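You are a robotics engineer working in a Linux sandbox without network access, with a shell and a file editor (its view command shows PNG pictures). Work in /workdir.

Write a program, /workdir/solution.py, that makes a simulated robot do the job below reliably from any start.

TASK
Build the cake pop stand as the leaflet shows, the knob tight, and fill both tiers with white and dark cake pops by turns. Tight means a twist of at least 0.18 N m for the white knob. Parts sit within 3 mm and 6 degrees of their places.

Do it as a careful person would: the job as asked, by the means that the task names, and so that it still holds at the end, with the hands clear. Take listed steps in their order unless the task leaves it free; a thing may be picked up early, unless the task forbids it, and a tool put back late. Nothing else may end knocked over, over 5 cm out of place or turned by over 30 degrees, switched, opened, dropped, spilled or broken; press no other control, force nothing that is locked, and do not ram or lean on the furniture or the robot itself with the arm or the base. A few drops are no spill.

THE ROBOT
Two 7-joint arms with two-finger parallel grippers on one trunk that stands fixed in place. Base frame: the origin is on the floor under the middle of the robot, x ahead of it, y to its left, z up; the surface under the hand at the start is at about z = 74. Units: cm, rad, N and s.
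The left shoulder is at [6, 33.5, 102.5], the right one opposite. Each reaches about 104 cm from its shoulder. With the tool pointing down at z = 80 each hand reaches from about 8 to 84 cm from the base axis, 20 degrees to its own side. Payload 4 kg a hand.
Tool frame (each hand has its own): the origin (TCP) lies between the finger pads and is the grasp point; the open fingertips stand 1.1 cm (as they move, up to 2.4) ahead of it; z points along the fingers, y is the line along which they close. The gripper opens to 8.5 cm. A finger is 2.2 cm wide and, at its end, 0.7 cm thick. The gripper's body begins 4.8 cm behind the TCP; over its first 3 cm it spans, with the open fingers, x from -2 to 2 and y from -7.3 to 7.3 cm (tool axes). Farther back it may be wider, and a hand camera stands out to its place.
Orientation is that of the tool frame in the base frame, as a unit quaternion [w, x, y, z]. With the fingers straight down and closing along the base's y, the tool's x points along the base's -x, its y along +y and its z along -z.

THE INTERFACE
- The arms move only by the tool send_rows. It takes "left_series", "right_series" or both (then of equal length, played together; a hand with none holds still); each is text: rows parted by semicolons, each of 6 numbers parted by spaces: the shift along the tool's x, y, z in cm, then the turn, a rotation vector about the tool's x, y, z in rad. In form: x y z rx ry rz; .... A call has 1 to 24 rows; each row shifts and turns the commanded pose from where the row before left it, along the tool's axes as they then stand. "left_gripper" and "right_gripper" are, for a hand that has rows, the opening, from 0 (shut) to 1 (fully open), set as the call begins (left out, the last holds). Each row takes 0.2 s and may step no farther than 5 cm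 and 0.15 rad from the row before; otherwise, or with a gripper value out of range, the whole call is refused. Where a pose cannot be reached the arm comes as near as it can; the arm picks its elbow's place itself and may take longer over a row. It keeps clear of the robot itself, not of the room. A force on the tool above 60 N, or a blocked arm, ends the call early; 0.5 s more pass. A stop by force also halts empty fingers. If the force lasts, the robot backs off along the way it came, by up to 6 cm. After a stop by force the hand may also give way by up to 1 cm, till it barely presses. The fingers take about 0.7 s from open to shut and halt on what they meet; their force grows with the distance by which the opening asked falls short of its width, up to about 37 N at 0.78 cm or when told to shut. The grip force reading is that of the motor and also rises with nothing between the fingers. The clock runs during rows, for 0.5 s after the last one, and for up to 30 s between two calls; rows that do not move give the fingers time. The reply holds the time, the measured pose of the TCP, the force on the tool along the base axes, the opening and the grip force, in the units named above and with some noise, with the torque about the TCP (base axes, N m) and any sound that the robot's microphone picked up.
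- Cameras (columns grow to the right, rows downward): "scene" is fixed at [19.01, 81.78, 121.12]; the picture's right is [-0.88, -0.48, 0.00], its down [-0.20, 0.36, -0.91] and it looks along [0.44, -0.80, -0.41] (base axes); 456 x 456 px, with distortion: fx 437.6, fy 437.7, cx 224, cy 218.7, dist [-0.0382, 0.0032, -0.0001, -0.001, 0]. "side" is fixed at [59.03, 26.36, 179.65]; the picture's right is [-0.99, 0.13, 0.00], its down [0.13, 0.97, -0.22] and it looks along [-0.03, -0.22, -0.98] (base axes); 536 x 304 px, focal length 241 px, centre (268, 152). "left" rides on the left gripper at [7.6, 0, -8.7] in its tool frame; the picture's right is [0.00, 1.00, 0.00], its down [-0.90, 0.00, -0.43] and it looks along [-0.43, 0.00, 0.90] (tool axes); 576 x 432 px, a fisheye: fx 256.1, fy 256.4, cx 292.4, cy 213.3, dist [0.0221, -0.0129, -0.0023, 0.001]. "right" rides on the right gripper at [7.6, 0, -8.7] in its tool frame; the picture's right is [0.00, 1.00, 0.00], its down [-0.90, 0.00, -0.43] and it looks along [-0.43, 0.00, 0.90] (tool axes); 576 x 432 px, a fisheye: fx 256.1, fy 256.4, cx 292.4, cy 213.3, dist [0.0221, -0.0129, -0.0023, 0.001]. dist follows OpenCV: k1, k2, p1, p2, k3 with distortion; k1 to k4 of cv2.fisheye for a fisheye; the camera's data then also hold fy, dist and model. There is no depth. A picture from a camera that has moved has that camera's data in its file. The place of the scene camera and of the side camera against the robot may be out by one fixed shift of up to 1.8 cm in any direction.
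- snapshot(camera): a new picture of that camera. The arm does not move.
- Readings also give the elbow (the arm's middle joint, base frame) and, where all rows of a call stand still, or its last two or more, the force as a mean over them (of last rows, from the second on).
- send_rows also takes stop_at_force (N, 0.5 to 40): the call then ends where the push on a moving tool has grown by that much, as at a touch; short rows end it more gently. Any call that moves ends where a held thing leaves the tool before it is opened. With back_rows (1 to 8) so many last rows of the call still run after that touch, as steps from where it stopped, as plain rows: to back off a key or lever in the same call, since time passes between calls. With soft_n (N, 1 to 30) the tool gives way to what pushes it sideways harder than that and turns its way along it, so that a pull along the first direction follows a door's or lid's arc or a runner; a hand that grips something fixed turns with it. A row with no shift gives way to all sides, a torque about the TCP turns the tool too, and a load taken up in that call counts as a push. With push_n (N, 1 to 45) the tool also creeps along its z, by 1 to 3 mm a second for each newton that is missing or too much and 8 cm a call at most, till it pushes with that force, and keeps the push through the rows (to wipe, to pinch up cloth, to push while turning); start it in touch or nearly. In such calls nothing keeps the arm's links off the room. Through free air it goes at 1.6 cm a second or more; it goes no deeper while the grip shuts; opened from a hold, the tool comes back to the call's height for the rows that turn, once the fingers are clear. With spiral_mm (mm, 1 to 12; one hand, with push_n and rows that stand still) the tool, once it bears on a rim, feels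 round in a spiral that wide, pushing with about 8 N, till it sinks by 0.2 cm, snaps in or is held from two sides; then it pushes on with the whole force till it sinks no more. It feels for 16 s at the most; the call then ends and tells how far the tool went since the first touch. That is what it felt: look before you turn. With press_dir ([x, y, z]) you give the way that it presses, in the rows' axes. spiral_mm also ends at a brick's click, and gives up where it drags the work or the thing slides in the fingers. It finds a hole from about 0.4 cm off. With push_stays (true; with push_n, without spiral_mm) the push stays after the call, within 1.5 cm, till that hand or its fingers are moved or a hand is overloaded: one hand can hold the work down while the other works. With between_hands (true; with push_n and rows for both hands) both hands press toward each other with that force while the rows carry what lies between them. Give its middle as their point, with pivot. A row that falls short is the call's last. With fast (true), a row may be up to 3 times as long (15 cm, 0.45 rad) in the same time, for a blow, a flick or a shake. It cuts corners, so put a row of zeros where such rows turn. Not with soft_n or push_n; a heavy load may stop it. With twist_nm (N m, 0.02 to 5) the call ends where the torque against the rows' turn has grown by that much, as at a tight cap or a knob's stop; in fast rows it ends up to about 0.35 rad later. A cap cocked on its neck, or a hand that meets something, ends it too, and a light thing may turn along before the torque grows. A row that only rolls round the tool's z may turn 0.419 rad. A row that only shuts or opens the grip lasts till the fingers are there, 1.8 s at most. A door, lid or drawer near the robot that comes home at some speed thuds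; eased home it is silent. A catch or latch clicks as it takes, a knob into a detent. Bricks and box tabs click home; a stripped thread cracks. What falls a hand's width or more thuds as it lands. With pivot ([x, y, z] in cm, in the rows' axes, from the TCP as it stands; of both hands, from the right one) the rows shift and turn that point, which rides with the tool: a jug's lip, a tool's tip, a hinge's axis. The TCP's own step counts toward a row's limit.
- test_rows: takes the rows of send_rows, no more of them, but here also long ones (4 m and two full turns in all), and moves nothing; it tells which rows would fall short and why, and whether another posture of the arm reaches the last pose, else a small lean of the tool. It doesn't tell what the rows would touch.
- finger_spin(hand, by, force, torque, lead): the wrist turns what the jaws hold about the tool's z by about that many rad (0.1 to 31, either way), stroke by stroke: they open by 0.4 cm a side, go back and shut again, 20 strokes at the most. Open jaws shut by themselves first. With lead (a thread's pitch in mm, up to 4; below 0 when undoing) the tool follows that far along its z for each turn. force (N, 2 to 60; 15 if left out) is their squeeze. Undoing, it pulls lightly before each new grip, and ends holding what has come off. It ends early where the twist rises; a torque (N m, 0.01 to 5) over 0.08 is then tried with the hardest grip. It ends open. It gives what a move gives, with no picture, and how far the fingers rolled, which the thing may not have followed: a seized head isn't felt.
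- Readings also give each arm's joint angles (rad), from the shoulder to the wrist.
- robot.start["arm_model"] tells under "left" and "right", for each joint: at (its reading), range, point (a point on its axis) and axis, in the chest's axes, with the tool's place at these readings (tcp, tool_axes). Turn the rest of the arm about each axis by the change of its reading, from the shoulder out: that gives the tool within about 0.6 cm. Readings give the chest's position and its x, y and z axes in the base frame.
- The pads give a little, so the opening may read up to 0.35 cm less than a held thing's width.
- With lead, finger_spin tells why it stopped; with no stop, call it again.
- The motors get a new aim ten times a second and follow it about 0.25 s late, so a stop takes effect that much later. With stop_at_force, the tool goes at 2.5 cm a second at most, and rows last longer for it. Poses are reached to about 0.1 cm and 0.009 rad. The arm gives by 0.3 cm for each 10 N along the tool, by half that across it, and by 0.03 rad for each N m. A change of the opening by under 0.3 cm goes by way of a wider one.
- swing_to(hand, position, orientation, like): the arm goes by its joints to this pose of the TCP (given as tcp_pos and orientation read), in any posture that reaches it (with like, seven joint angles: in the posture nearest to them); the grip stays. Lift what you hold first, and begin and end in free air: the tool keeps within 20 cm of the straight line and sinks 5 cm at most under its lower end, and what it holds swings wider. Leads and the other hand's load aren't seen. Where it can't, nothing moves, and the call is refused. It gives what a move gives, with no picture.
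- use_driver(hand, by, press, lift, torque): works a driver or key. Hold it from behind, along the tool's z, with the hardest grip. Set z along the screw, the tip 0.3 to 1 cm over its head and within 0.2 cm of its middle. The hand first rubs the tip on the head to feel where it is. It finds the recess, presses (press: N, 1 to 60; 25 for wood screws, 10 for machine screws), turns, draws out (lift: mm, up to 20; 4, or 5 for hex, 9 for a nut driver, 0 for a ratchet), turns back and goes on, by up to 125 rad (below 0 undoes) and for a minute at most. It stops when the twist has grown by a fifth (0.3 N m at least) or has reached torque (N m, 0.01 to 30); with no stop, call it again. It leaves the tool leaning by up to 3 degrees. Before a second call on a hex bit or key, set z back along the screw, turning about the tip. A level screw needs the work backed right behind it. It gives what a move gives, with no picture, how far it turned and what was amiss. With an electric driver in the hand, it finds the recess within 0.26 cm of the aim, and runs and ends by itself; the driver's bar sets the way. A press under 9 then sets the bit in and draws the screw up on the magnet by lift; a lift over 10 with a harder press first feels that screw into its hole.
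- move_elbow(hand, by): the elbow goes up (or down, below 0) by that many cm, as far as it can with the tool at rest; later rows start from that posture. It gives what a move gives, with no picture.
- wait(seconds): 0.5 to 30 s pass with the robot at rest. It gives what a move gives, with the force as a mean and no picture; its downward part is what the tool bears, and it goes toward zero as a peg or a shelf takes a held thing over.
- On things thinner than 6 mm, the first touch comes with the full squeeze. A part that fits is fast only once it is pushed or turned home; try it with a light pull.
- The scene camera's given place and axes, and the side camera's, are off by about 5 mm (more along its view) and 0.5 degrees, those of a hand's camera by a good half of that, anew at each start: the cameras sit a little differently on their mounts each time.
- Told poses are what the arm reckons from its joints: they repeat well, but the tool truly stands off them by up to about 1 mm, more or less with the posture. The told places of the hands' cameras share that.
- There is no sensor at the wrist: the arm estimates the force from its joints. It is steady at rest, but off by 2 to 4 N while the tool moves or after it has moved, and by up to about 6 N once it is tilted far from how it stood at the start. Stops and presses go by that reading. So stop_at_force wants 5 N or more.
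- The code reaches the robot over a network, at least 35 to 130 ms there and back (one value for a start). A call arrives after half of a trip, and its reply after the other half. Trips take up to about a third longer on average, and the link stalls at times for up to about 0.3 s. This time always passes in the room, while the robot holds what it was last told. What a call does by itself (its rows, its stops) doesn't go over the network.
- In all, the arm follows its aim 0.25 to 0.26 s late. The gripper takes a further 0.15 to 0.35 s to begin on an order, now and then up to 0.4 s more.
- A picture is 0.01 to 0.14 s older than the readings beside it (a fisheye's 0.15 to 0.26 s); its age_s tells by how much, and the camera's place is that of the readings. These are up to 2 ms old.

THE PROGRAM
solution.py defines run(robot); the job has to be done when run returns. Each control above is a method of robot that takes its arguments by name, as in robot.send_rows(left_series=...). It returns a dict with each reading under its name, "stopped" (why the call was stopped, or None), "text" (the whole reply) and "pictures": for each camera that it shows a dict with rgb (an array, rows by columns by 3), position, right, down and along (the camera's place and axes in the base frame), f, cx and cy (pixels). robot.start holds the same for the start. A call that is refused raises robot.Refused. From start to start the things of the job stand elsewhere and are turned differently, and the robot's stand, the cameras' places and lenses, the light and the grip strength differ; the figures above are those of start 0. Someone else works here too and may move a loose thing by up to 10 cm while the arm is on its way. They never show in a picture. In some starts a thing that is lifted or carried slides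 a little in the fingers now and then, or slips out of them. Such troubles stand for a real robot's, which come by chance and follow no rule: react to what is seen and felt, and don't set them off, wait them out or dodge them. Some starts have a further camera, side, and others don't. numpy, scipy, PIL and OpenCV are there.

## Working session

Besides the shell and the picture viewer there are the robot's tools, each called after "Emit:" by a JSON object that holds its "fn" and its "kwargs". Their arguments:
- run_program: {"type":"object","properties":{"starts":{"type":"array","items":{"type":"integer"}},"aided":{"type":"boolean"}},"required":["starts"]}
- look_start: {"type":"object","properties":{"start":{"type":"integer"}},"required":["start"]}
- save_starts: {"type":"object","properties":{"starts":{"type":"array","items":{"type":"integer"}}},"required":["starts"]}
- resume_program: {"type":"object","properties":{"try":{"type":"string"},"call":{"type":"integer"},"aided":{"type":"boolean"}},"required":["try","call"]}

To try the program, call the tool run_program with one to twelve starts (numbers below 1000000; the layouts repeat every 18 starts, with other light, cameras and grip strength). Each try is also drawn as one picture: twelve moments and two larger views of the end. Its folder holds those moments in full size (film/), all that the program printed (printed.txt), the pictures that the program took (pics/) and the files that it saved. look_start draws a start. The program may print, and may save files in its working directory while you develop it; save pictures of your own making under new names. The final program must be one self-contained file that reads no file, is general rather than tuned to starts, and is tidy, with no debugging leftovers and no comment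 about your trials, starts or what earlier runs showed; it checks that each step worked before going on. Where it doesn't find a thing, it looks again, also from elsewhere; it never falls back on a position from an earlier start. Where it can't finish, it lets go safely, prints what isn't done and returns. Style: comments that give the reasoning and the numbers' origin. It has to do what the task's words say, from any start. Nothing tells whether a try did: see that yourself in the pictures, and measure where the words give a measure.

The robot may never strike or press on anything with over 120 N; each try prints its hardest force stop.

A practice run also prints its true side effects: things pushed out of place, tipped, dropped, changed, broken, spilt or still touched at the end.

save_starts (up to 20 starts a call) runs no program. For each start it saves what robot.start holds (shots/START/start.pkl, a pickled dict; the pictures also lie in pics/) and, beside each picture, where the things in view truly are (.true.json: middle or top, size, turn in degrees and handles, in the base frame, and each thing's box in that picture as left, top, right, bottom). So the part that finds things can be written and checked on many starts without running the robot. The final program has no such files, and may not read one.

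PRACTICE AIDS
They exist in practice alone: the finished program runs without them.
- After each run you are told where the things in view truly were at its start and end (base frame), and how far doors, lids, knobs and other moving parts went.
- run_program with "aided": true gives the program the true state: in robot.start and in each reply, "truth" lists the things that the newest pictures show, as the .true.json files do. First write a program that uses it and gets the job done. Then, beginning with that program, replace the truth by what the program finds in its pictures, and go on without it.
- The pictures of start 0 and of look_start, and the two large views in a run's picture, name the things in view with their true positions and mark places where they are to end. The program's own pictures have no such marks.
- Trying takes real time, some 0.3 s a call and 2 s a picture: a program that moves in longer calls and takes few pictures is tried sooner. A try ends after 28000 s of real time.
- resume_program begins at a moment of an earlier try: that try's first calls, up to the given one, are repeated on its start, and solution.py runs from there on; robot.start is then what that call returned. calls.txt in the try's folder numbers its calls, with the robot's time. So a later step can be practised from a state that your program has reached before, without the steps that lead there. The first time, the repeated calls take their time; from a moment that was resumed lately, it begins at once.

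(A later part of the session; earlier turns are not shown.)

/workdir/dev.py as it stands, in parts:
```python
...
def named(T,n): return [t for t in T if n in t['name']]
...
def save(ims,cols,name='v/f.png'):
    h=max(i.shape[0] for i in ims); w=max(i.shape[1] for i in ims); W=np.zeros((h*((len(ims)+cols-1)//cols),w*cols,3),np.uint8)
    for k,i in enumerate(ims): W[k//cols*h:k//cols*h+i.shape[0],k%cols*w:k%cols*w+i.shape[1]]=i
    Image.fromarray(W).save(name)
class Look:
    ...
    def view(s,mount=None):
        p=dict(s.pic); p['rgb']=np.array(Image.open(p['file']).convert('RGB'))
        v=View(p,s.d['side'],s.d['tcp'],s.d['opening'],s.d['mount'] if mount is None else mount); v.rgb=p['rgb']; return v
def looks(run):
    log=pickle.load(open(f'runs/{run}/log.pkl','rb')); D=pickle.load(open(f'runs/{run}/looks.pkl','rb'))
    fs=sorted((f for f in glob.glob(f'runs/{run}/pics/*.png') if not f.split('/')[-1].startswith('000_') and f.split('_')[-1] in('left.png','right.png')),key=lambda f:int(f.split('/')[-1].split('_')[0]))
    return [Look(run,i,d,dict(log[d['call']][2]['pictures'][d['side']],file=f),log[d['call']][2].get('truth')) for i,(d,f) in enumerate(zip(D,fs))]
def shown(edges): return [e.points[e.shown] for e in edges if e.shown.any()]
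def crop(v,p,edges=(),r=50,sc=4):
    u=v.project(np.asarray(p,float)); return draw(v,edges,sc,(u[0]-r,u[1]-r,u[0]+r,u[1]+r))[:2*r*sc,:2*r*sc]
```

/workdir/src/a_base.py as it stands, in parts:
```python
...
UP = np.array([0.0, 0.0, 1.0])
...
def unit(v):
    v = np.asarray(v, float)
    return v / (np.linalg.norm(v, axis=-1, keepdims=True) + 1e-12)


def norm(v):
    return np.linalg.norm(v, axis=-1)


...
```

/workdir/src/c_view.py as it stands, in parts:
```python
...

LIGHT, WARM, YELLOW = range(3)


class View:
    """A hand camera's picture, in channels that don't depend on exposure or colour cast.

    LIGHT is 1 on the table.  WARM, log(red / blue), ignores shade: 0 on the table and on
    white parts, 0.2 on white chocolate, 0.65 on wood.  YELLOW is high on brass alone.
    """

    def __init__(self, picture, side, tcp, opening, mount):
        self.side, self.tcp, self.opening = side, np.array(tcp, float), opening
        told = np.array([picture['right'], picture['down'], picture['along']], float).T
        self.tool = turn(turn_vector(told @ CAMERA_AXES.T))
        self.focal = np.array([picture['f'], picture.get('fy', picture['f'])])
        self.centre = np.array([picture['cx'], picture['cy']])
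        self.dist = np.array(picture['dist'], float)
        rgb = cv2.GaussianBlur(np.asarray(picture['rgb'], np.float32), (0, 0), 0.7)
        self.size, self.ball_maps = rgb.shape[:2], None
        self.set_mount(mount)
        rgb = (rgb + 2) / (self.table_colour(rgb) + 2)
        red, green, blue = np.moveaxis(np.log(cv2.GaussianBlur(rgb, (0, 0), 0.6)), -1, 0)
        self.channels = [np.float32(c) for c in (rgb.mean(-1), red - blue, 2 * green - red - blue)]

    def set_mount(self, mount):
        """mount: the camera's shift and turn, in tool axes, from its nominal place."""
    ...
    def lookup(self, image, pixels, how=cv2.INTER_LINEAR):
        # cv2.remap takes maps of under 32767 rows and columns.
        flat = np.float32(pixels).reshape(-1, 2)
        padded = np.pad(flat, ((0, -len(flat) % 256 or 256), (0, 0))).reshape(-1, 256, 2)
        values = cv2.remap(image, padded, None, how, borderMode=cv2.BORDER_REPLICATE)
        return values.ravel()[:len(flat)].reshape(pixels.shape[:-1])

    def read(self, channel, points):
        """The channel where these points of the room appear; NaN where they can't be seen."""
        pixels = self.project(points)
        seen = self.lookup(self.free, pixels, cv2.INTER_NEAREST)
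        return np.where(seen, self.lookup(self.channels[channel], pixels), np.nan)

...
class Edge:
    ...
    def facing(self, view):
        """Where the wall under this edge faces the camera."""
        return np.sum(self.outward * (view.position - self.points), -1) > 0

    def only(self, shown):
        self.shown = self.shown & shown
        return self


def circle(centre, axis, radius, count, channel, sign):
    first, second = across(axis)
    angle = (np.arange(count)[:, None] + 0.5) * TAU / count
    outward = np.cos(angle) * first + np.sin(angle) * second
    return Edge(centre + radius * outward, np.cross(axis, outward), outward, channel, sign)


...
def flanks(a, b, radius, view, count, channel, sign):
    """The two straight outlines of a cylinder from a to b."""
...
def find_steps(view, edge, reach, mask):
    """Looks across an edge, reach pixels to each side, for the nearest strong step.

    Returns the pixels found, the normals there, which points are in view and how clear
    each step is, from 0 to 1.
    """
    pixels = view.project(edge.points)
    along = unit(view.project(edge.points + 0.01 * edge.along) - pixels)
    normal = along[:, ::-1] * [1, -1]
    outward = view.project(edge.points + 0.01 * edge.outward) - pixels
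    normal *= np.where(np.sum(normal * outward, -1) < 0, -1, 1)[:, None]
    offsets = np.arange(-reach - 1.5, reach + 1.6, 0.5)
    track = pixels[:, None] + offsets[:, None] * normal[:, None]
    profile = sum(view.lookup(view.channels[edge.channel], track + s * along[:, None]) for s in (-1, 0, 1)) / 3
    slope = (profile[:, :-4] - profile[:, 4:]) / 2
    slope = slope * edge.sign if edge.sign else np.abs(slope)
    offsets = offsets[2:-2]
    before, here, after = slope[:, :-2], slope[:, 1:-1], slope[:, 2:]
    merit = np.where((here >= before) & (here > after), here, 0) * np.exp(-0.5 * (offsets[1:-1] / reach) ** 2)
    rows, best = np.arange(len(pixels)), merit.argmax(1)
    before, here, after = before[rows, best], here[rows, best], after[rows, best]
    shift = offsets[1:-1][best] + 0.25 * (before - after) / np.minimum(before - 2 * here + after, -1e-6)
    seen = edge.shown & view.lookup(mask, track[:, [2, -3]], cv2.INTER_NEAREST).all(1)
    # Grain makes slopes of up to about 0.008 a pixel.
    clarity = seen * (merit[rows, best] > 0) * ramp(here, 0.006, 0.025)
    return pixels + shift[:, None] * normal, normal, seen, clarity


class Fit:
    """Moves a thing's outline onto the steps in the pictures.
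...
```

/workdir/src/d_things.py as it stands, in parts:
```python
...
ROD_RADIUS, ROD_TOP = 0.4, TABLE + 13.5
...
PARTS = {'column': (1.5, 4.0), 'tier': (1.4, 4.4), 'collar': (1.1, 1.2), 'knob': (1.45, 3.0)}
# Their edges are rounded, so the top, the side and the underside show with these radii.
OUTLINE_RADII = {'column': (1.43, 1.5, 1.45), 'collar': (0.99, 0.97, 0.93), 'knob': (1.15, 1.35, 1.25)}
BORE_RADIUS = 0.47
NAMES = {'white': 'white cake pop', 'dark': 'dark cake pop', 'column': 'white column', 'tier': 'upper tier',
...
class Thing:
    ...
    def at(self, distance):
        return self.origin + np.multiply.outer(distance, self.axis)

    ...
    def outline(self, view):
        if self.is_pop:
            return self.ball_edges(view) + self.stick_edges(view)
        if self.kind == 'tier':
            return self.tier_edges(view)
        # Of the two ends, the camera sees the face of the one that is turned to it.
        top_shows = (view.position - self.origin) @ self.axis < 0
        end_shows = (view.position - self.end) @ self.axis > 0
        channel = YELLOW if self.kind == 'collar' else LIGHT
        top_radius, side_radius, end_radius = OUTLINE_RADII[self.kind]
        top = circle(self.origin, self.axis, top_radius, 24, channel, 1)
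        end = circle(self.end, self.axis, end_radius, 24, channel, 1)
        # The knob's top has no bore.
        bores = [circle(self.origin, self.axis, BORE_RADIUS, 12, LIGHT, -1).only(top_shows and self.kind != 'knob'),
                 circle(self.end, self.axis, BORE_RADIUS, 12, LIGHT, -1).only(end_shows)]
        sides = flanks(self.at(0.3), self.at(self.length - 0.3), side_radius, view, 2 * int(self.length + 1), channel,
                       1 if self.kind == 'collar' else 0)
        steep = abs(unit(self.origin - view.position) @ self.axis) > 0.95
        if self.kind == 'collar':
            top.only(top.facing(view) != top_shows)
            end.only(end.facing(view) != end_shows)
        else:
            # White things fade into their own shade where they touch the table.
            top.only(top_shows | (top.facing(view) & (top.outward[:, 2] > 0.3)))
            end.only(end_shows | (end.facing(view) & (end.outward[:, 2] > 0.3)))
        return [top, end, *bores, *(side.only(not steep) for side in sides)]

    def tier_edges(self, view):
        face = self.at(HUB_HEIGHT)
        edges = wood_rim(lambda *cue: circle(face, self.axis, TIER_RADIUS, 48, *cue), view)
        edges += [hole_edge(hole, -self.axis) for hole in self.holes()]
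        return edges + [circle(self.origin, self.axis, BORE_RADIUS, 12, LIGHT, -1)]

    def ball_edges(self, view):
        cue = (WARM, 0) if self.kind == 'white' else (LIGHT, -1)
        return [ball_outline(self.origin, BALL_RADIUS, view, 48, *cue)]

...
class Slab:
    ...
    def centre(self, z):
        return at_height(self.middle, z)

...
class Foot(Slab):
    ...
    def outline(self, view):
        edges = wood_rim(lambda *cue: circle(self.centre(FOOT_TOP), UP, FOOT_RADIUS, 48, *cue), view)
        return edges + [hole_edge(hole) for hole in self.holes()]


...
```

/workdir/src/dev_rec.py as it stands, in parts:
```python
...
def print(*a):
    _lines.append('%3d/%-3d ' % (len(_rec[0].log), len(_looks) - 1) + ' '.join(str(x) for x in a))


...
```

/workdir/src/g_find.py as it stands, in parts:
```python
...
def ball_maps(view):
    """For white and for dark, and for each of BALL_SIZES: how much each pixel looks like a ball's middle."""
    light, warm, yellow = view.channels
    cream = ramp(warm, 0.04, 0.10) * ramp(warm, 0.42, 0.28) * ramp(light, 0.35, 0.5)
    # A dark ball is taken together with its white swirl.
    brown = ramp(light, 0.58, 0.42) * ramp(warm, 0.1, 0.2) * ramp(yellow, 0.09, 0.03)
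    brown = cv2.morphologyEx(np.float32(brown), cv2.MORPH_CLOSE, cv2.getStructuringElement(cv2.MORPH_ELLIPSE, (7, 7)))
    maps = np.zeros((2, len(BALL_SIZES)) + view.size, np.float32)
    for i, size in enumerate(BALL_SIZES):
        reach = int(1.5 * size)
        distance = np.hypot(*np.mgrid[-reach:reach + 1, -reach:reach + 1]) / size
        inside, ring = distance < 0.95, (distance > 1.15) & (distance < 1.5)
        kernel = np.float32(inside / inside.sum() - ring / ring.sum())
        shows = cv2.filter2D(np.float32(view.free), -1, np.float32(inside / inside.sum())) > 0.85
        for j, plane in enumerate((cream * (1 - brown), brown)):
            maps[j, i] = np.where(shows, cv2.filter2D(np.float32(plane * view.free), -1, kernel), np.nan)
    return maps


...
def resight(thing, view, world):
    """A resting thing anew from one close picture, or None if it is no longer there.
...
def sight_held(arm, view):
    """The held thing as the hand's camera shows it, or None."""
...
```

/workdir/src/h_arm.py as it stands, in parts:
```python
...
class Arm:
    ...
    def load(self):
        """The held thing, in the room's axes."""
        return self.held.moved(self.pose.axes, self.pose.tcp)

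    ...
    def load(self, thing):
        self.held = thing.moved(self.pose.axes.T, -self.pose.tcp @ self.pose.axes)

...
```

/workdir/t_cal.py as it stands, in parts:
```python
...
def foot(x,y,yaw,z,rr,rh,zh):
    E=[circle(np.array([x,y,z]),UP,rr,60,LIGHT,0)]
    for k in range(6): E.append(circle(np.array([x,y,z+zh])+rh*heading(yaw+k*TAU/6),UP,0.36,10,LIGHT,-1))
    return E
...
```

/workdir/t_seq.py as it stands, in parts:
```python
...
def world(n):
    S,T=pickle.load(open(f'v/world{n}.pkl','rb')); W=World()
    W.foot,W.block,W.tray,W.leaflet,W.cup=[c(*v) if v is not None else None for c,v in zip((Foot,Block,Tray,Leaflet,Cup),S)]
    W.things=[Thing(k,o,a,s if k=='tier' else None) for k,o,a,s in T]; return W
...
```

View /workdir/v/f.png

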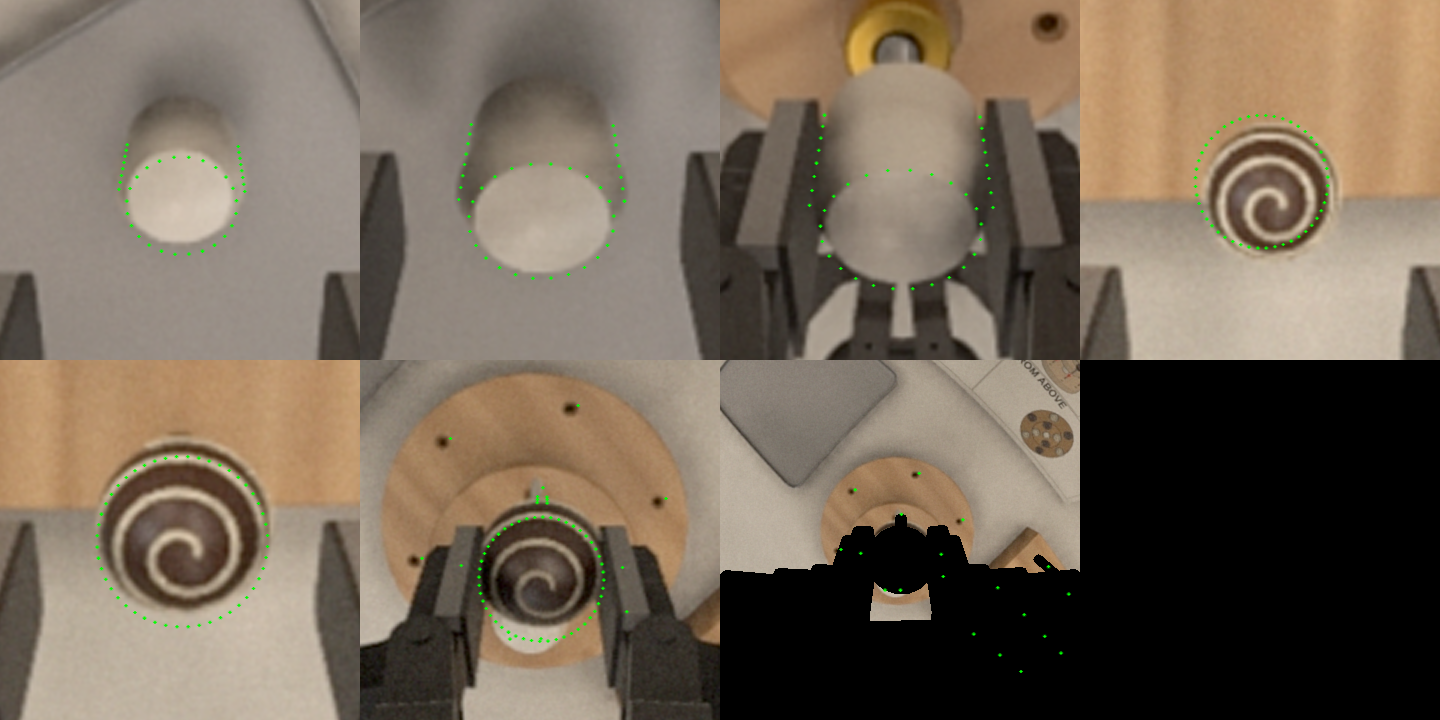

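```bash
cd /workdir && head -5 runs/014_start0/calls.txt | cut -c1-150; python3 - <<'E'
import pickle,collections
log=pickle.load(open('runs/014_start0/log.pkl','rb'))
t=0;S=collections.Counter();o=''
for i,(n,k,r) in enumerate(log):
    if 't' in r:
        d=r['t']-t; t=r['t']; rows=sum(len(v.split(';')) for kk,v in k.items() if 'series' in kk)
        S[n]+=d; o+='%d:%s%d=%.1f '%(i,n[1],rows,d)
print(S);print(o)
for i in (111,112,118,119,122,124): print(i,log[i][0],log[i][2].get('text','')[:700].replace('\n',' | '))
E
```

```text
1 7.8 s swing_to
2 15.3 s swing_to
3 16.3 s send_rows
4 18.6 s send_rows
5 18.7 s snapshot
Counter({'send_rows': 270.30000000000007, 'finger_spin': 193.0, 'swing_to': 15.3, 'start': 0.0})
0:t0=0.0 1:w0=7.8 2:w0=7.5 3:e2=1.0 4:e8=2.3 6:e14=3.6 8:e16=4.0 10:e14=3.6 12:e13=3.4 14:e14=3.6 16:e10=2.8 17:e2=1.8 19:e13=3.9 20:e2=1.0 21:e8=2.2 23:e14=3.7 25:e16=4.0 27:e14=3.6 29:e13=3.4 31:e14=3.6 33:e10=2.8 34:e2=1.7 36:e13=14.4 37:e2=1.4 38:e22=5.1 40:e4=1.6 41:e8=2.3 43:e3=1.4 44:e4=1.4 45:e2=1.6 46:e6=1.9 47:e21=4.9 49:e4=1.6 51:e3=1.5 52:e7=2.0 53:e20=4.6 54:e2=1.5 55:e6=1.8 56:e2=1.4 57:e24=5.5 58:e7=2.0 60:e4=1.6 61:e8=2.3 63:e3=1.4 64:e4=1.5 65:e2=1.4 66:e6=1.8 67:e20=4.7 69:e3=1.5 71:e4=1.6 72:e7=2.1 73:e12=3.0 74:e2=1.4 75:e6=1.8 76:e2=2.1 77:e22=5.1 79:e4=1.7 80:e8=2.2 82:e3=1.4 83:e4=1.4 84:e2=1.7 85:e6=1.8 86:e23=5.3 88:e3=1.4 90:e4=1.7 91:e8=2.2 92:e3=1.2 93:e2=1.5 94:e7=2.0 95:e2=1.8 96:e17=4.1 98:e4=1.6 99:e8=2.3 101:e3=1.4 102:e4=1.4 103:e2=2.1 104:e6=1.9 105:e2=1.4 106:e24=5.5 107:e14=3.4 108:e8=2.3 109:e7=2.0 110:e6=1.9 111:e18=4.3 113:e3=1.4 115:e3=1.4 116:e5=1.7 117:e4=16.8 118:i0=49.7 119:i0=58.6 120:i0=59.4 121:i0=25.3 122:e2=1.7 123:e7=1.0 124:e2=1.6 125:e8=2.2 126:e11=2.9 127:e19=6.2 128:e2=1.6 129:e23=5.3 131:e4=1.6 132:e8=2.2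 134:e3=1.4 135:e4=1.4 136:e2=2.0 137:e9=2.4 138:e23=5.4 
111 send_rows t: 225.4 | left_tcp_pos: [58.41, 5.19, 91.67] | left_orientation: [0.001, 0.964, -0.265, 0.001] | left_wrist_force: [-0.3, -0.3, -2.3] | left_mean force: [-0.59, -0.39, -2.38] | left_moment: [0.0, 0.02, -0.14] | left_grip_width: 2.85 | left_grasp_force: 37.2 | left_joint angles: [0.433, 0.782, -0.106, 1.112, 0.077, 1.25, 0.003] | left_elbow: [33.1, 21.09, 132.4] | right_tcp_pos: [50.57, 10.01, 79.22] | right_orientation: [0.378, 0.238, 0.889, -0.103] | right_wrist_force: [-4.7, -7.4, 26.2] | right_mean force: [-4.75, -7.31, 26.22] | right_still pressing with: 25 | right_moment: [-0.12, 0.4, -0.21] | right_grip_width: 0.0 | right_grasp_force: 26.9 | right_joint angles: [0.939, 1.129, -0.403, 1.236, 1.23, 1.339, 0.813] | right_elb
112 snapshot taken
118 finger_spin t: 296.4 | left_tcp_pos: [58.78, 5.24, 89.97] | left_orientation: [-0.003, 0.01, 1.0, 0.001] | left_wrist_force: [0.3, -0.3, 0.3] | left_mean force: [0.13, -0.36, 0.04] | left_moment: [0.01, 0.14, -0.03] | left_grip_width: 4.14 | left_grasp_force: 0.0 | left_joint angles: [0.192, 0.901, -0.667, 1.096, 0.522, 1.309, 2.365] | left_elbow: [38.31, 27.41, 128.9] | right_tcp_pos: [50.97, 10.28, 79.23] | right_orientation: [0.381, 0.242, 0.887, -0.098] | right_wrist_force: [0.4, -0.3, 25.9] | right_mean force: [0.45, -0.24, 25.92] | right_still pressing with: 25 | right_moment: [-0.1, 0.04, -0.24] | right_grip_width: 0.0 | right_grasp_force: 26.9 | right_joint angles: [0.939, 1.131, -0.398, 1.227, 1.236, 1.332, 0.806] | right_elbow: [2
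119 finger_spin t: 355.0 | left_tcp_pos: [58.83, 5.24, 89.96] | left_orientation: [-0.005, -0.269, 0.963, 0.008] | left_wrist_force: [-0.2, 0.2, -0.3] | left_mean force: [-0.08, -0.13, -0.4] | left_moment: [-0.05, 0.05, -0.1] | left_grip_width: 4.14 | left_grasp_force: 0.0 | left_joint angles: [0.253, 0.878, -0.527, 1.079, 0.417, 1.302, 1.862] | left_elbow: [37.3, 25.5, 129.6] | right_tcp_pos: [50.97, 10.28, 79.23] | right_orientation: [0.381, 0.242, 0.887, -0.098] | right_wrist_force: [-0.1, -0.1, 24.6] | right_mean force: [-0.08, -0.08, 24.55] | right_still pressing with: 25 | right_moment: [-0.05, -0.15, -0.23] | right_grip_width: 0.0 | right_grasp_force: 26.9 | right_joint angles: [0.939, 1.131, -0.396, 1.227, 1.234, 1.332, 0.808] | right_e
122 send_rows t: 441.4 | left_tcp_pos: [58.81, 5.27, 89.87] | left_orientation: [-0.003, 0.914, -0.405, -0.012] | left_wrist_force: [2.1, -2.3, 0.2] | left_mean force: [1.28, -2.07, 0.14] | left_moment: [0.49, -0.01, -0.14] | left_grip_width: 2.85 | left_grasp_force: 36.7 | left_joint angles: [0.428, 0.826, -0.12, 1.084, 0.096, 1.262, 0.293] | left_elbow: [34.31, 20.71, 131.0] | right_tcp_pos: [50.97, 10.28, 79.23] | right_orientation: [0.381, 0.242, 0.887, -0.098] | right_wrist_force: [1.4, -0.3, 24.9] | right_mean force: [1.51, -0.26, 24.66] | right_still pressing with: 25 | right_moment: [-0.04, -0.13, -0.28] | right_grip_width: 0.0 | right_grasp_force: 27.2 | right_joint angles: [0.941, 1.131, -0.394, 1.227, 1.232, 1.33, 0.808] | right_el
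124 send_rows t: 444.0 | left_tcp_pos: [58.78, 5.27, 89.9] | left_orientation: [-0.003, 0.911, -0.411, -0.011] | left_wrist_force: [-1.3, -0.3, 1.5] | left_mean force: [-0.34, -0.57, 0.93] | left_moment: [0.02, -0.19, -0.12] | left_grip_width: 3.89 | left_grasp_force: 0.1 | left_joint angles: [0.426, 0.824, -0.124, 1.087, 0.099, 1.26, 0.305] | left_elbow: [34.3, 20.71, 131.11] | right_tcp_pos: [50.97, 10.28, 79.23] | right_orientation: [0.381, 0.242, 0.887, -0.098] | right_wrist_force: [1.4, -0.2, 24.7] | right_mean force: [1.39, -0.32, 24.73] | right_still pressing with: 25 | right_moment: [-0.03, -0.17, -0.27] | right_grip_width: 0.0 | right_grasp_force: 27.6 | right_joint angles: [0.941, 1.131, -0.394, 1.227, 1.232, 1.33, 0.808] | right_el
```

```bash
cd /workdir && cat > t_close.py <<'E'
from dev import *
L=looks('014_start0')
for l in L[14:]:
    f=named(l.truth,'round')
    o='%d %s foot est %s true %s'%(l.i,l.caller,l.world.foot.values[:2],f and f[0]['centre'][:2])
    if l.arm.held and not l.arm.held.is_pop:
        t=named(l.truth,l.arm.held.kind)[0]; o+=' load est %s true %s tilt %s'%(l.arm.load.at(l.arm.load.length/2),t['centre'],t['tilt'])
    print(o)
log=pickle.load(open('runs/014_start0/log.pkl','rb'))
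for i in range(105,126):
    n,k,r=log[i]
    if 't' in r: print(i,n,r['left_tcp_pos'],r['left_wrist_force'],r['right_tcp_pos'],r['right_wrist_force'],r['left_moment'][2],r['left_grip_width'],[x for x in r['text'].split('\n') if not x.startswith(('left_','right_','t:','chest'))])
E
OMP_NUM_THREADS=1 python3 t_close.py
```

```text
14 take<work foot est [58.51  5.1 ] true [58.6, 5.0]
15 take<work foot est [58.51  5.1 ] true [58.6, 5.0]
16 look_at_load<onto_rod foot est [58.51  5.1 ] true [58.6, 5.0] load est [58.41  5.04 90.78] true [58.5, 5.2, 90.8] tilt 0
17 look_at_load<onto_rod foot est [58.5   5.14] true [58.6, 5.0] load est [58.5   5.15 90.3 ] true [58.5, 5.3, 90.3] tilt 1
18 take<work foot est [58.52  5.13] true [58.5, 5.3]
19 take<work foot est [58.52  5.13] true [58.5, 5.3]
20 look_at_load<onto_rod foot est [58.52  5.13] true [58.5, 5.3] load est [58.42  5.2  90.94] true [58.4, 5.2, 90.9] tilt 0
21 look_at_load<onto_rod foot est [58.46  5.27] true [58.5, 5.3] load est [58.49  5.2  90.55] true [58.5, 5.2, 90.6] tilt 0
22 take<work foot est [58.46  5.24] true [58.6, 5.2]
23 take<work foot est [58.46  5.24] true [58.6, 5.2]
24 look_at_load<onto_rod foot est [58.46  5.24] true [58.6, 5.2] load est [58.48  5.2  89.23] true [58.5, 5.3, 89.2] tilt 1
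25 look_at_load<onto_rod foot est [58.47  5.15] true [58.6, 5.2] load est [58.55  5.16 88.91] true [58.6, 5.2, 88.9] tilt 0
26 take<work foot est [58.5   5.15] true [58.6, 5.2]
27 take<work foot est [58.5   5.15] true [58.6, 5.2]
28 look_at_load<onto_rod foot est [58.5   5.15] true [58.6, 5.2] load est [58.46  5.16 90.18] true [58.4, 5.2, 90.2] tilt 0
29 look_at_load<onto_rod foot est [58.55  5.2 ] true [58.6, 5.2] load est [58.55  5.22 89.8 ] true [58.4, 5.3, 89.9] tilt 0
30 take<work foot est [58.54  5.22] true [58.2, 5.3]
31 take<work foot est [58.54  5.22] true [58.2, 5.3]
32 look_at_load<plant foot est [58.54  5.22] true [58.2, 5.3]
105 send_rows [68.44, 22.97, 79.88] [-1.2, -0.6, -0.7] [41.98, -37.98, 103.99] [0.9, 0.5, 0.3] -0.1 2.85 ["right joints allow a turn about the tool's z of: [3.316, -2.967]"]
106 send_rows [68.44, 22.97, 79.88] [-1.4, -0.8, -0.4] [46.23, 5.49, 103.81] [0.3, 1.2, -2.0] 0.01 2.85 ["right joints allow a turn about the tool's z of: [4.189, -2.269]"]
107 send_rows [68.44, 22.97, 79.88] [-0.9, -0.9, -0.5] [46.76, 11.97, 83.41] [-0.4, -0.9, 1.4] 0.0 2.85 ["right joints allow a turn about the tool's z of: [5.061, -2.269]"]
108 send_rows [68.44, 22.97, 79.88] [-0.5, -0.5, -1.1] [50.56, 9.91, 79.9] [2.4, -0.6, 1.5] 0.01 2.85 ["right joints allow a turn about the tool's z of: [5.236, -2.269]"]
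109 send_rows [68.44, 22.97, 79.88] [-0.4, -0.5, -1.1] [50.54, 9.95, 79.24] [0.6, -1.3, 2.2] -0.02 2.85 ["right joints allow a turn about the tool's z of: [5.236, -2.269]", "stopped in row 7 (right hand): the force on the tool changed by as much as was asked; the commanded pose now lies on the row's line, as far along as the tool got"]
110 send_rows [68.4, 22.96, 79.92] [-0.1, -0.4, -1.2] [50.57, 10.01, 79.22] [-5.2, -7.2, 26.1] -0.05 2.85 ["right joints allow a turn about the tool's z of: [5.061, -2.269]"]
111 send_rows [58.41, 5.19, 91.67] [-0.3, -0.3, -2.3] [50.57, 10.01, 79.22] [-4.7, -7.4, 26.2] -0.14 2.85 ["left joints allow a turn about the tool's z of: [3.491, -3.491]"]
113 send_rows [58.42, 5.29, 91.33] [0.2, -0.8, -2.2] [50.57, 10.01, 79.22] [-4.7, -7.3, 26.2] -0.11 2.85 ["left joints allow a turn about the tool's z of: [3.491, -3.491]"]
115 send_rows [58.4, 5.26, 90.88] [-0.4, -0.2, -1.5] [50.57, 10.01, 79.22] [-4.9, -7.2, 26.3] -0.1 2.85 ["left joints allow a turn about the tool's z of: [3.491, -3.491]"]
116 send_rows [58.44, 5.25, 90.45] [-1.7, -0.2, 5.2] [50.57, 10.02, 79.22] [-4.9, -7.3, 26.1] -0.09 2.85 ["left joints allow a turn about the tool's z of: [3.491, -3.491]"]
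117 send_rows [58.87, 5.21, 90.06] [-7.2, 4.6, 9.4] [50.97, 10.29, 79.23] [0.7, 0.0, 23.7] -0.08 2.85 ["left joints allow a turn about the tool's z of: [3.491, -3.491]", 'the left tool went since the first touch: [0.45, -0.05, -0.41]']
118 finger_spin [58.78, 5.24, 89.97] [0.3, -0.3, 0.3] [50.97, 10.28, 79.23] [0.4, -0.3, 25.9] -0.03 4.14 ['fingers rolled: 12.008', 'strokes: 5']
119 finger_spin [58.83, 5.24, 89.96] [-0.2, 0.2, -0.3] [50.97, 10.28, 79.23] [-0.1, -0.1, 24.6] -0.1 4.14 ['fingers rolled: 12.008', 'strokes: 5']
120 finger_spin [58.86, 5.19, 89.82] [-0.5, -0.2, 0.5] [50.97, 10.28, 79.23] [0.9, -0.5, 24.7] 0.01 4.22 ['fingers rolled: 12.008', 'strokes: 5']
121 finger_spin [58.8, 5.25, 89.92] [0.7, -2.2, -0.2] [50.97, 10.28, 79.23] [1.6, -0.4, 24.6] -0.08 4.22 ['fingers rolled: 1.798', 'strokes: 4', 'stopped: the twist at the wrist rose to the torque asked for']
122 send_rows [58.81, 5.27, 89.87] [2.1, -2.3, 0.2] [50.97, 10.28, 79.23] [1.4, -0.3, 24.9] -0.14 2.85 ["left joints allow a turn about the tool's z of: [3.142, -3.665]"]
123 send_rows [58.81, 5.28, 89.87] [1.2, -1.2, 1.0] [50.97, 10.28, 79.23] [1.3, -0.4, 24.7] -0.3 2.85 ["left joints allow a turn about the tool's z of: [3.142, -3.665]", 'stopped in row 2 (left hand): the torque grew by the amount asked; the commanded pose is now the measured one']
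124 send_rows [58.78, 5.27, 89.9] [-1.3, -0.3, 1.5] [50.97, 10.28, 79.23] [1.4, -0.2, 24.7] -0.12 3.89 ["left joints allow a turn about the tool's z of: [3.142, -3.665]"]
125 send_rows [58.93, 5.24, 94.88] [-0.5, 0.3, -1.2] [50.97, 10.28, 79.23] [1.2, -0.5, 25.0] -0.15 3.89 ["left joints allow a turn about the tool's z of: [3.142, -3.665]"]
```

```bash
cd /workdir && git add -A src *.py *.md *.sh >/dev/null 2>&1; git commit -qm "assembly works on start 0" ; cat > t_close.py <<'E'
from dev import *
L=looks('014_start0')
ims=[]
for i in (26,27,28,29):
    l=L[i]; v=l.view(); t=l.arm.load if l.arm.held else l.about['thing']
    ims.append(crop(v,t.at(1.5),[],45,4))
for i in (16,24,25,20):
    l=L[i]; v=l.view(); t=l.arm.load
    ims.append(crop(v,t.end,shown(t.outline(v))+[circle(l.world.foot.centre(ROD_TOP),UP,.4,8,0,0).points],45,4))
save(ims,4)
l=L[26]; vs=[L[26].view(),L[27].view()]
def out(x,view):
    o=np.array([x[0],x[1],77.4]); e=circle(o-3*UP,UP,x[3],24,LIGHT,0)
    return [circle(o,UP,x[2],24,LIGHT,1),e.only(e.facing(view))]
f=Fit(vs,out,[68.45,23,1.15,1.25],[.3,.3,.2,.2]); print(f.values,f.support,f.swell)
E
OMP_NUM_THREADS=1 python3 t_close.py
```

```text
[68.48 22.95  1.08  1.22] 0.9316246 -0.028632915017053204bash: git: command not found
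```

View /workdir/v/f.png

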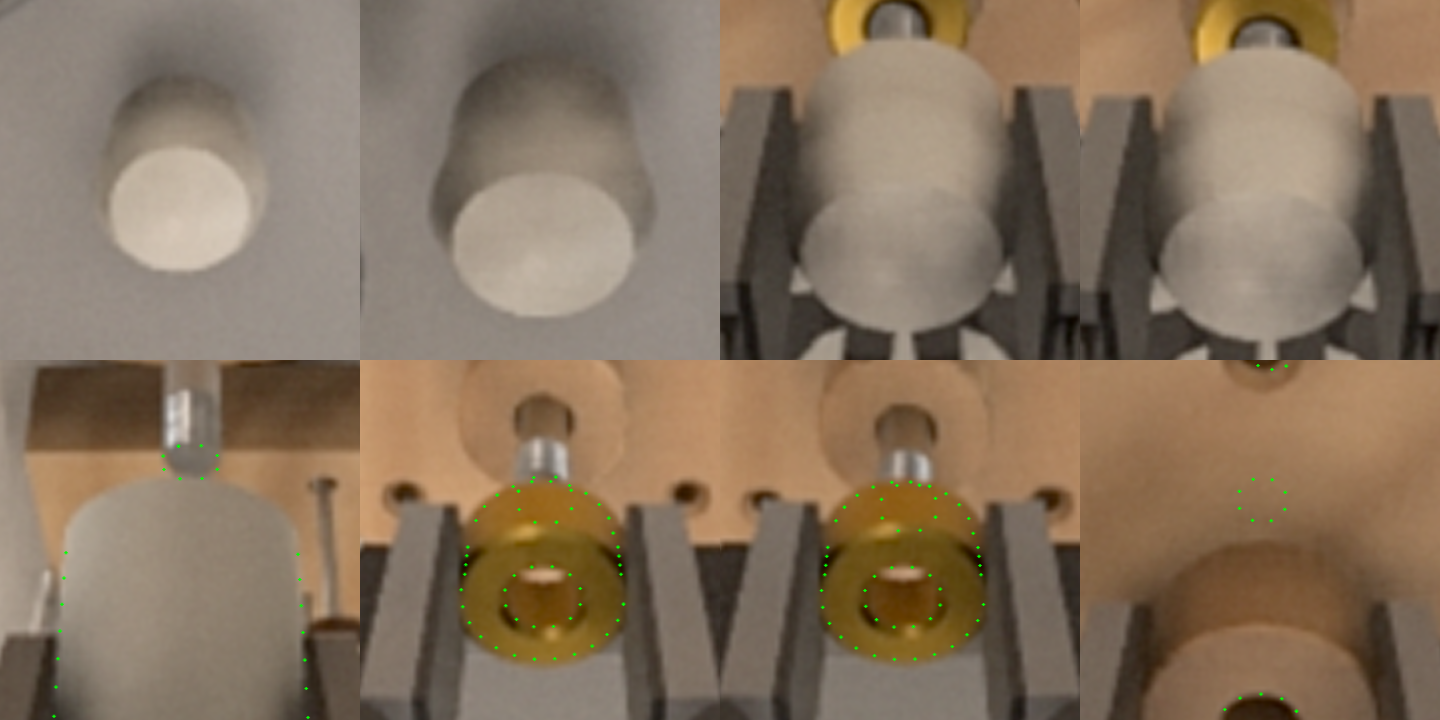

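```bash
cd /workdir && mkdir -p bak && cp -r src bak/src_014 && python3 - <<'E'
def sub(p,old,new,cnt=1):
    s=open(p).read(); assert old in s,(p,old); open(p,'w').write(s.replace(old,new))
def between(p,a,b,new):
    s=open(p).read(); i=s.index(a); j=s.index(b,i) if b else len(s); open(p,'w').write(s[:i]+new+s[j:])
p='src/c_view.py'
sub(p,"LIGHT, WARM, YELLOW = range(3)","LIGHT, WARM, YELLOW, SOLID = range(4)\nANY = (LIGHT, WARM)     # for an edge whose background isn't known")
sub(p,"YELLOW is high on brass alone.\n","YELLOW is high on brass alone.\n    SOLID is LIGHT without thin bright lines, such as the icing on a dark pop.\n")
sub(p,"""2 * green - red - blue)]
""","""2 * green - red - blue)]
        self.channels.append(cv2.morphologyEx(self.channels[LIGHT], cv2.MORPH_OPEN, disc_kernel(9)))
""")
sub(p,"class View:","def disc_kernel(size):\n    return cv2.getStructuringElement(cv2.MORPH_ELLIPSE, (size, size))\n\n\nclass View:")
between(p,"    profile = sum(view.lookup","    offsets = offsets[2:-2]","""    tracks = track + np.array([-1, 0, 1])[:, None, None, None] * along[:, None]
    profiles = np.array([view.lookup(view.channels[i], tracks).mean(0) for i in np.atleast_1d(edge.channel)])
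    slopes = (profiles[..., :-4] - profiles[..., 4:]) / 2
    slope = slopes[0] * edge.sign if edge.sign else np.linalg.norm(slopes, axis=0)
""")
p='src/d_things.py'
between(p,"# Their edges are rounded, so the top","BORE_RADIUS =","""# How the small parts show, with their rounded edges: the radii of the top and the underside,
# and the straight stretches of the side (from, to, radius).  The knob bulges near its top.
PROFILES = {'column': (1.43, 1.45, [(0.3, 3.7, 1.5)]), 'collar': (0.99, 0.93, [(0.3, 0.9, 0.97)]),
            'knob': (1.08, 1.22, [(0.7, 1.2, 1.42), (2.0, 2.8, 1.23)])}
""")
between(p,"        # Of the two ends, the camera sees","    def tier_edges","""        top_radius, end_radius, stretches = PROFILES[self.kind]
        brass = self.kind == 'collar'
        cue = (YELLOW, 1) if brass else (ANY, 0)
        edges = []
        for centre, outward, radius in ((self.origin, -self.axis, top_radius), (self.end, self.axis, end_radius)):
            face_shows = (view.position - centre) @ outward > 0
            edge = circle(centre, self.axis, radius, 24, *cue)
            # Between a face and the wall brass looks all alike, but white differs by its shade.
            edges.append(edge.only(edge.facing(view) != face_shows if brass else edge.facing(view) | face_shows))
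            has_bore = self.kind != 'knob' or centre is not self.origin
            edges.append(circle(centre, self.axis, BORE_RADIUS, 12, LIGHT, -1).only(face_shows and has_bore))
        steep = abs(unit(self.origin - view.position) @ self.axis) > 0.95
        for start, stop, radius in stretches:
            sides = flanks(self.at(start), self.at(stop), radius, view, 2 + int(2.5 * (stop - start)), *cue)
            edges += [side.only(not steep) for side in sides]
        return edges

""")
sub(p,"(WARM, 0) if self.kind == 'white' else (LIGHT, -1)","(WARM, 0) if self.kind == 'white' else (SOLID, -1)")
sub('src/g_find.py',"cv2.getStructuringElement(cv2.MORPH_ELLIPSE, (7, 7))","disc_kernel(7)")
E
cat > t_close.py <<'E'
from dev import *
L=looks('014_start0'); ims=[]
for l in L[14:]:
    v=l.view()
    if l.arm.held: t=sight_held(l.arm,v) or l.arm.load
    else: t=resight(l.about['thing'],v,l.world) or l.about['thing']
    if t.is_pop:
        c=min(named(l.truth,t.kind+' cake'),key=lambda x:norm(t.at(3.95)-x['centre'])); print(l.i,t.origin,t.at(3.95),c['centre'],c['tilt']); ims.append(crop(v,t.origin,shown(t.ball_edges(v)),50,3))
    else: print(l.i,t.at(t.length/2)-named(l.truth,t.kind)[0]['centre'])
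save(ims,4)
E
OMP_NUM_THREADS=1 python3 t_close.py; cat t_pops.py
```

```text
   resight column [-0.01 -0.02 -0.  ] 68 0.78
14 [-0.12  0.01 -0.  ]
   resight column [-0.07 -0.11  0.  ] 67 0.97
15 [-0.16 -0.04 -0.  ]
   held column [-0.01 -0.03  0.    0.  ] [0.05 0.06 0.01 0.02] 41 1.00 0.22
16 [-0.09 -0.14  0.  ]
   held column [ 0.01 -0.01  0.    0.  ] [0.05 0.06 0.01 0.02] 41 1.00 0.24
17 [-0.   -0.13  0.  ]
   resight tier [ 0.03 -0.02  0.  ] 103 0.73
18 [-0.09  0.03 -0.02]
   resight tier [ 0.02 -0.   -0.04] 89 0.75
19 [-0.08  0.02 -0.02]
   held tier [-0.04  0.09  0.01 -0.02] [0.03 0.04 0.01 0.01] 96 0.67 -0.28
20 [-0.    0.02 -0.04]
   held tier [-0.02  0.01  0.   -0.  ] [0.02 0.03 0.01 0.01] 95 0.71 -0.23
21 [-0.03  0.02 -0.07]
   resight collar [ 0.03 -0.03  0.  ] 42 0.88
22 [-0.07 -0.08  0.  ]
   resight collar [-0.02 -0.03  0.  ] 42 0.86
23 [-0.09 -0.11  0.  ]
   held collar [-0.03 -0.01 -0.   -0.  ] [0.07 0.09 0.01 0.02] 26 0.60 -0.05
24 [-0.02 -0.06  0.04]
   held collar [0. 0. 0. 0.] [0.07 0.09 0.01 0.02] 26 0.63 -0.02
25 [-0.05 -0.04  0.  ]
   resight knob [ 0.2  -0.07  0.  ] 46 0.98
26 [ 0.06 -0.03 -0.  ]
   resight knob [ 0.04 -0.03  0.  ] 46 0.89
27 [ 0.09 -0.05 -0.  ]
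   held knob [ 0.02  0.04 -0.   -0.  ] [0.07 0.08 0.01 0.02] 27 0.82 -0.14
28 [ 0.07 -0.05 -0.06]
   held knob [-0.07 -0.   -0.   -0.  ] [0.07 0.08 0.01 0.02] 27 0.85 -0.07
29 [ 0.09 -0.05 -0.1 ]
   resight dark [ 0.14 -0.17  0.  ] 48 0.71
30 [ 62.13 -29.95  84.18] [ 62.28 -29.97  80.23] [62.3, -30.0, 80.0] 1
   resight dark [-0.06  0.29  0.  ] 48 0.76
31 [ 62.17 -30.04  84.18] [ 62.32 -30.07  80.23] [62.3, -30.0, 80.0] 1
   held dark [0.33 0.14 0.   0.  ] [0.06 0.08 0.01 0.02] 27 0.93 -0.26
32 [61.56  8.2  94.4 ] [61.58  8.22 90.45] [61.6, 8.3, 90.3] 2
from t_find import *
from t_stat import ball
def mkroom(foot,block,leaf):
    def room(P):
        d=P[...,2]-TABLE
        d=np.minimum(d,np.maximum(norm((P-foot.middle)[...,:2])-FOOT_RADIUS,P[...,2]-FOOT_TOP))
        d=np.minimum(d,np.maximum((abs(block.local(P))-BLOCK_HALF).max(-1),P[...,2]-BLOCK_TOP))
        q=(P-leaf.printed(0,0))@leaf.card
        return np.minimum(d,np.maximum(-q[...,0],abs(q[...,1])-21))
    return room
def report(run,P,T):
    TP=[t for t in T if t['name'] in ('white cake pop','dark cake pop')]; used=set(); st=[]
    for p in P:
        k=min(range(len(TP)),key=lambda k:norm(TP[k]['centre']-p.at(3.95))); t=TP[k]; e=p.at(3.95)-t['centre']; a=np.degrees(angle_between(UP,-p.axis))-t['tilt']
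        if norm(e)<2.5: used.add(k)
        if norm(e)<.4 and abs(a)<4 and t['name'][:4]==p.kind[:4]: st.append([*e,a,*getattr(p,'dbg',(1,))])
        else: print('   ',p.kind,p.origin,p.axis,'err',e,'%.0f'%a,np.array(getattr(p,'dbg',())))
    st=np.array(st); print(run,'ok',len(st),'mean',st.mean(0)[:4],'min',st.min(0)[4:],'missed',[TP[k]['centre'] for k in range(len(TP)) if k not in used])
if __name__=='__main__':
  for run in sys.argv[1:] or [r for r in SURVEYS if r[-2:] not in ('t3','40','42')]:
    V,T=survey_views(run); foot,block,tier,leaf=find_wood(V)
    report(run,find_pops(V,mkroom(foot,block,leaf),[(h,BLOCK_HOLE_DEPTH) for h in block.holes()]),T)
  print([t for t in T if 'pop' not in t['name'][-3:] and t['name'].split()[-1] not in ('foot','column','tier','collar','knob','tray','block')])
```

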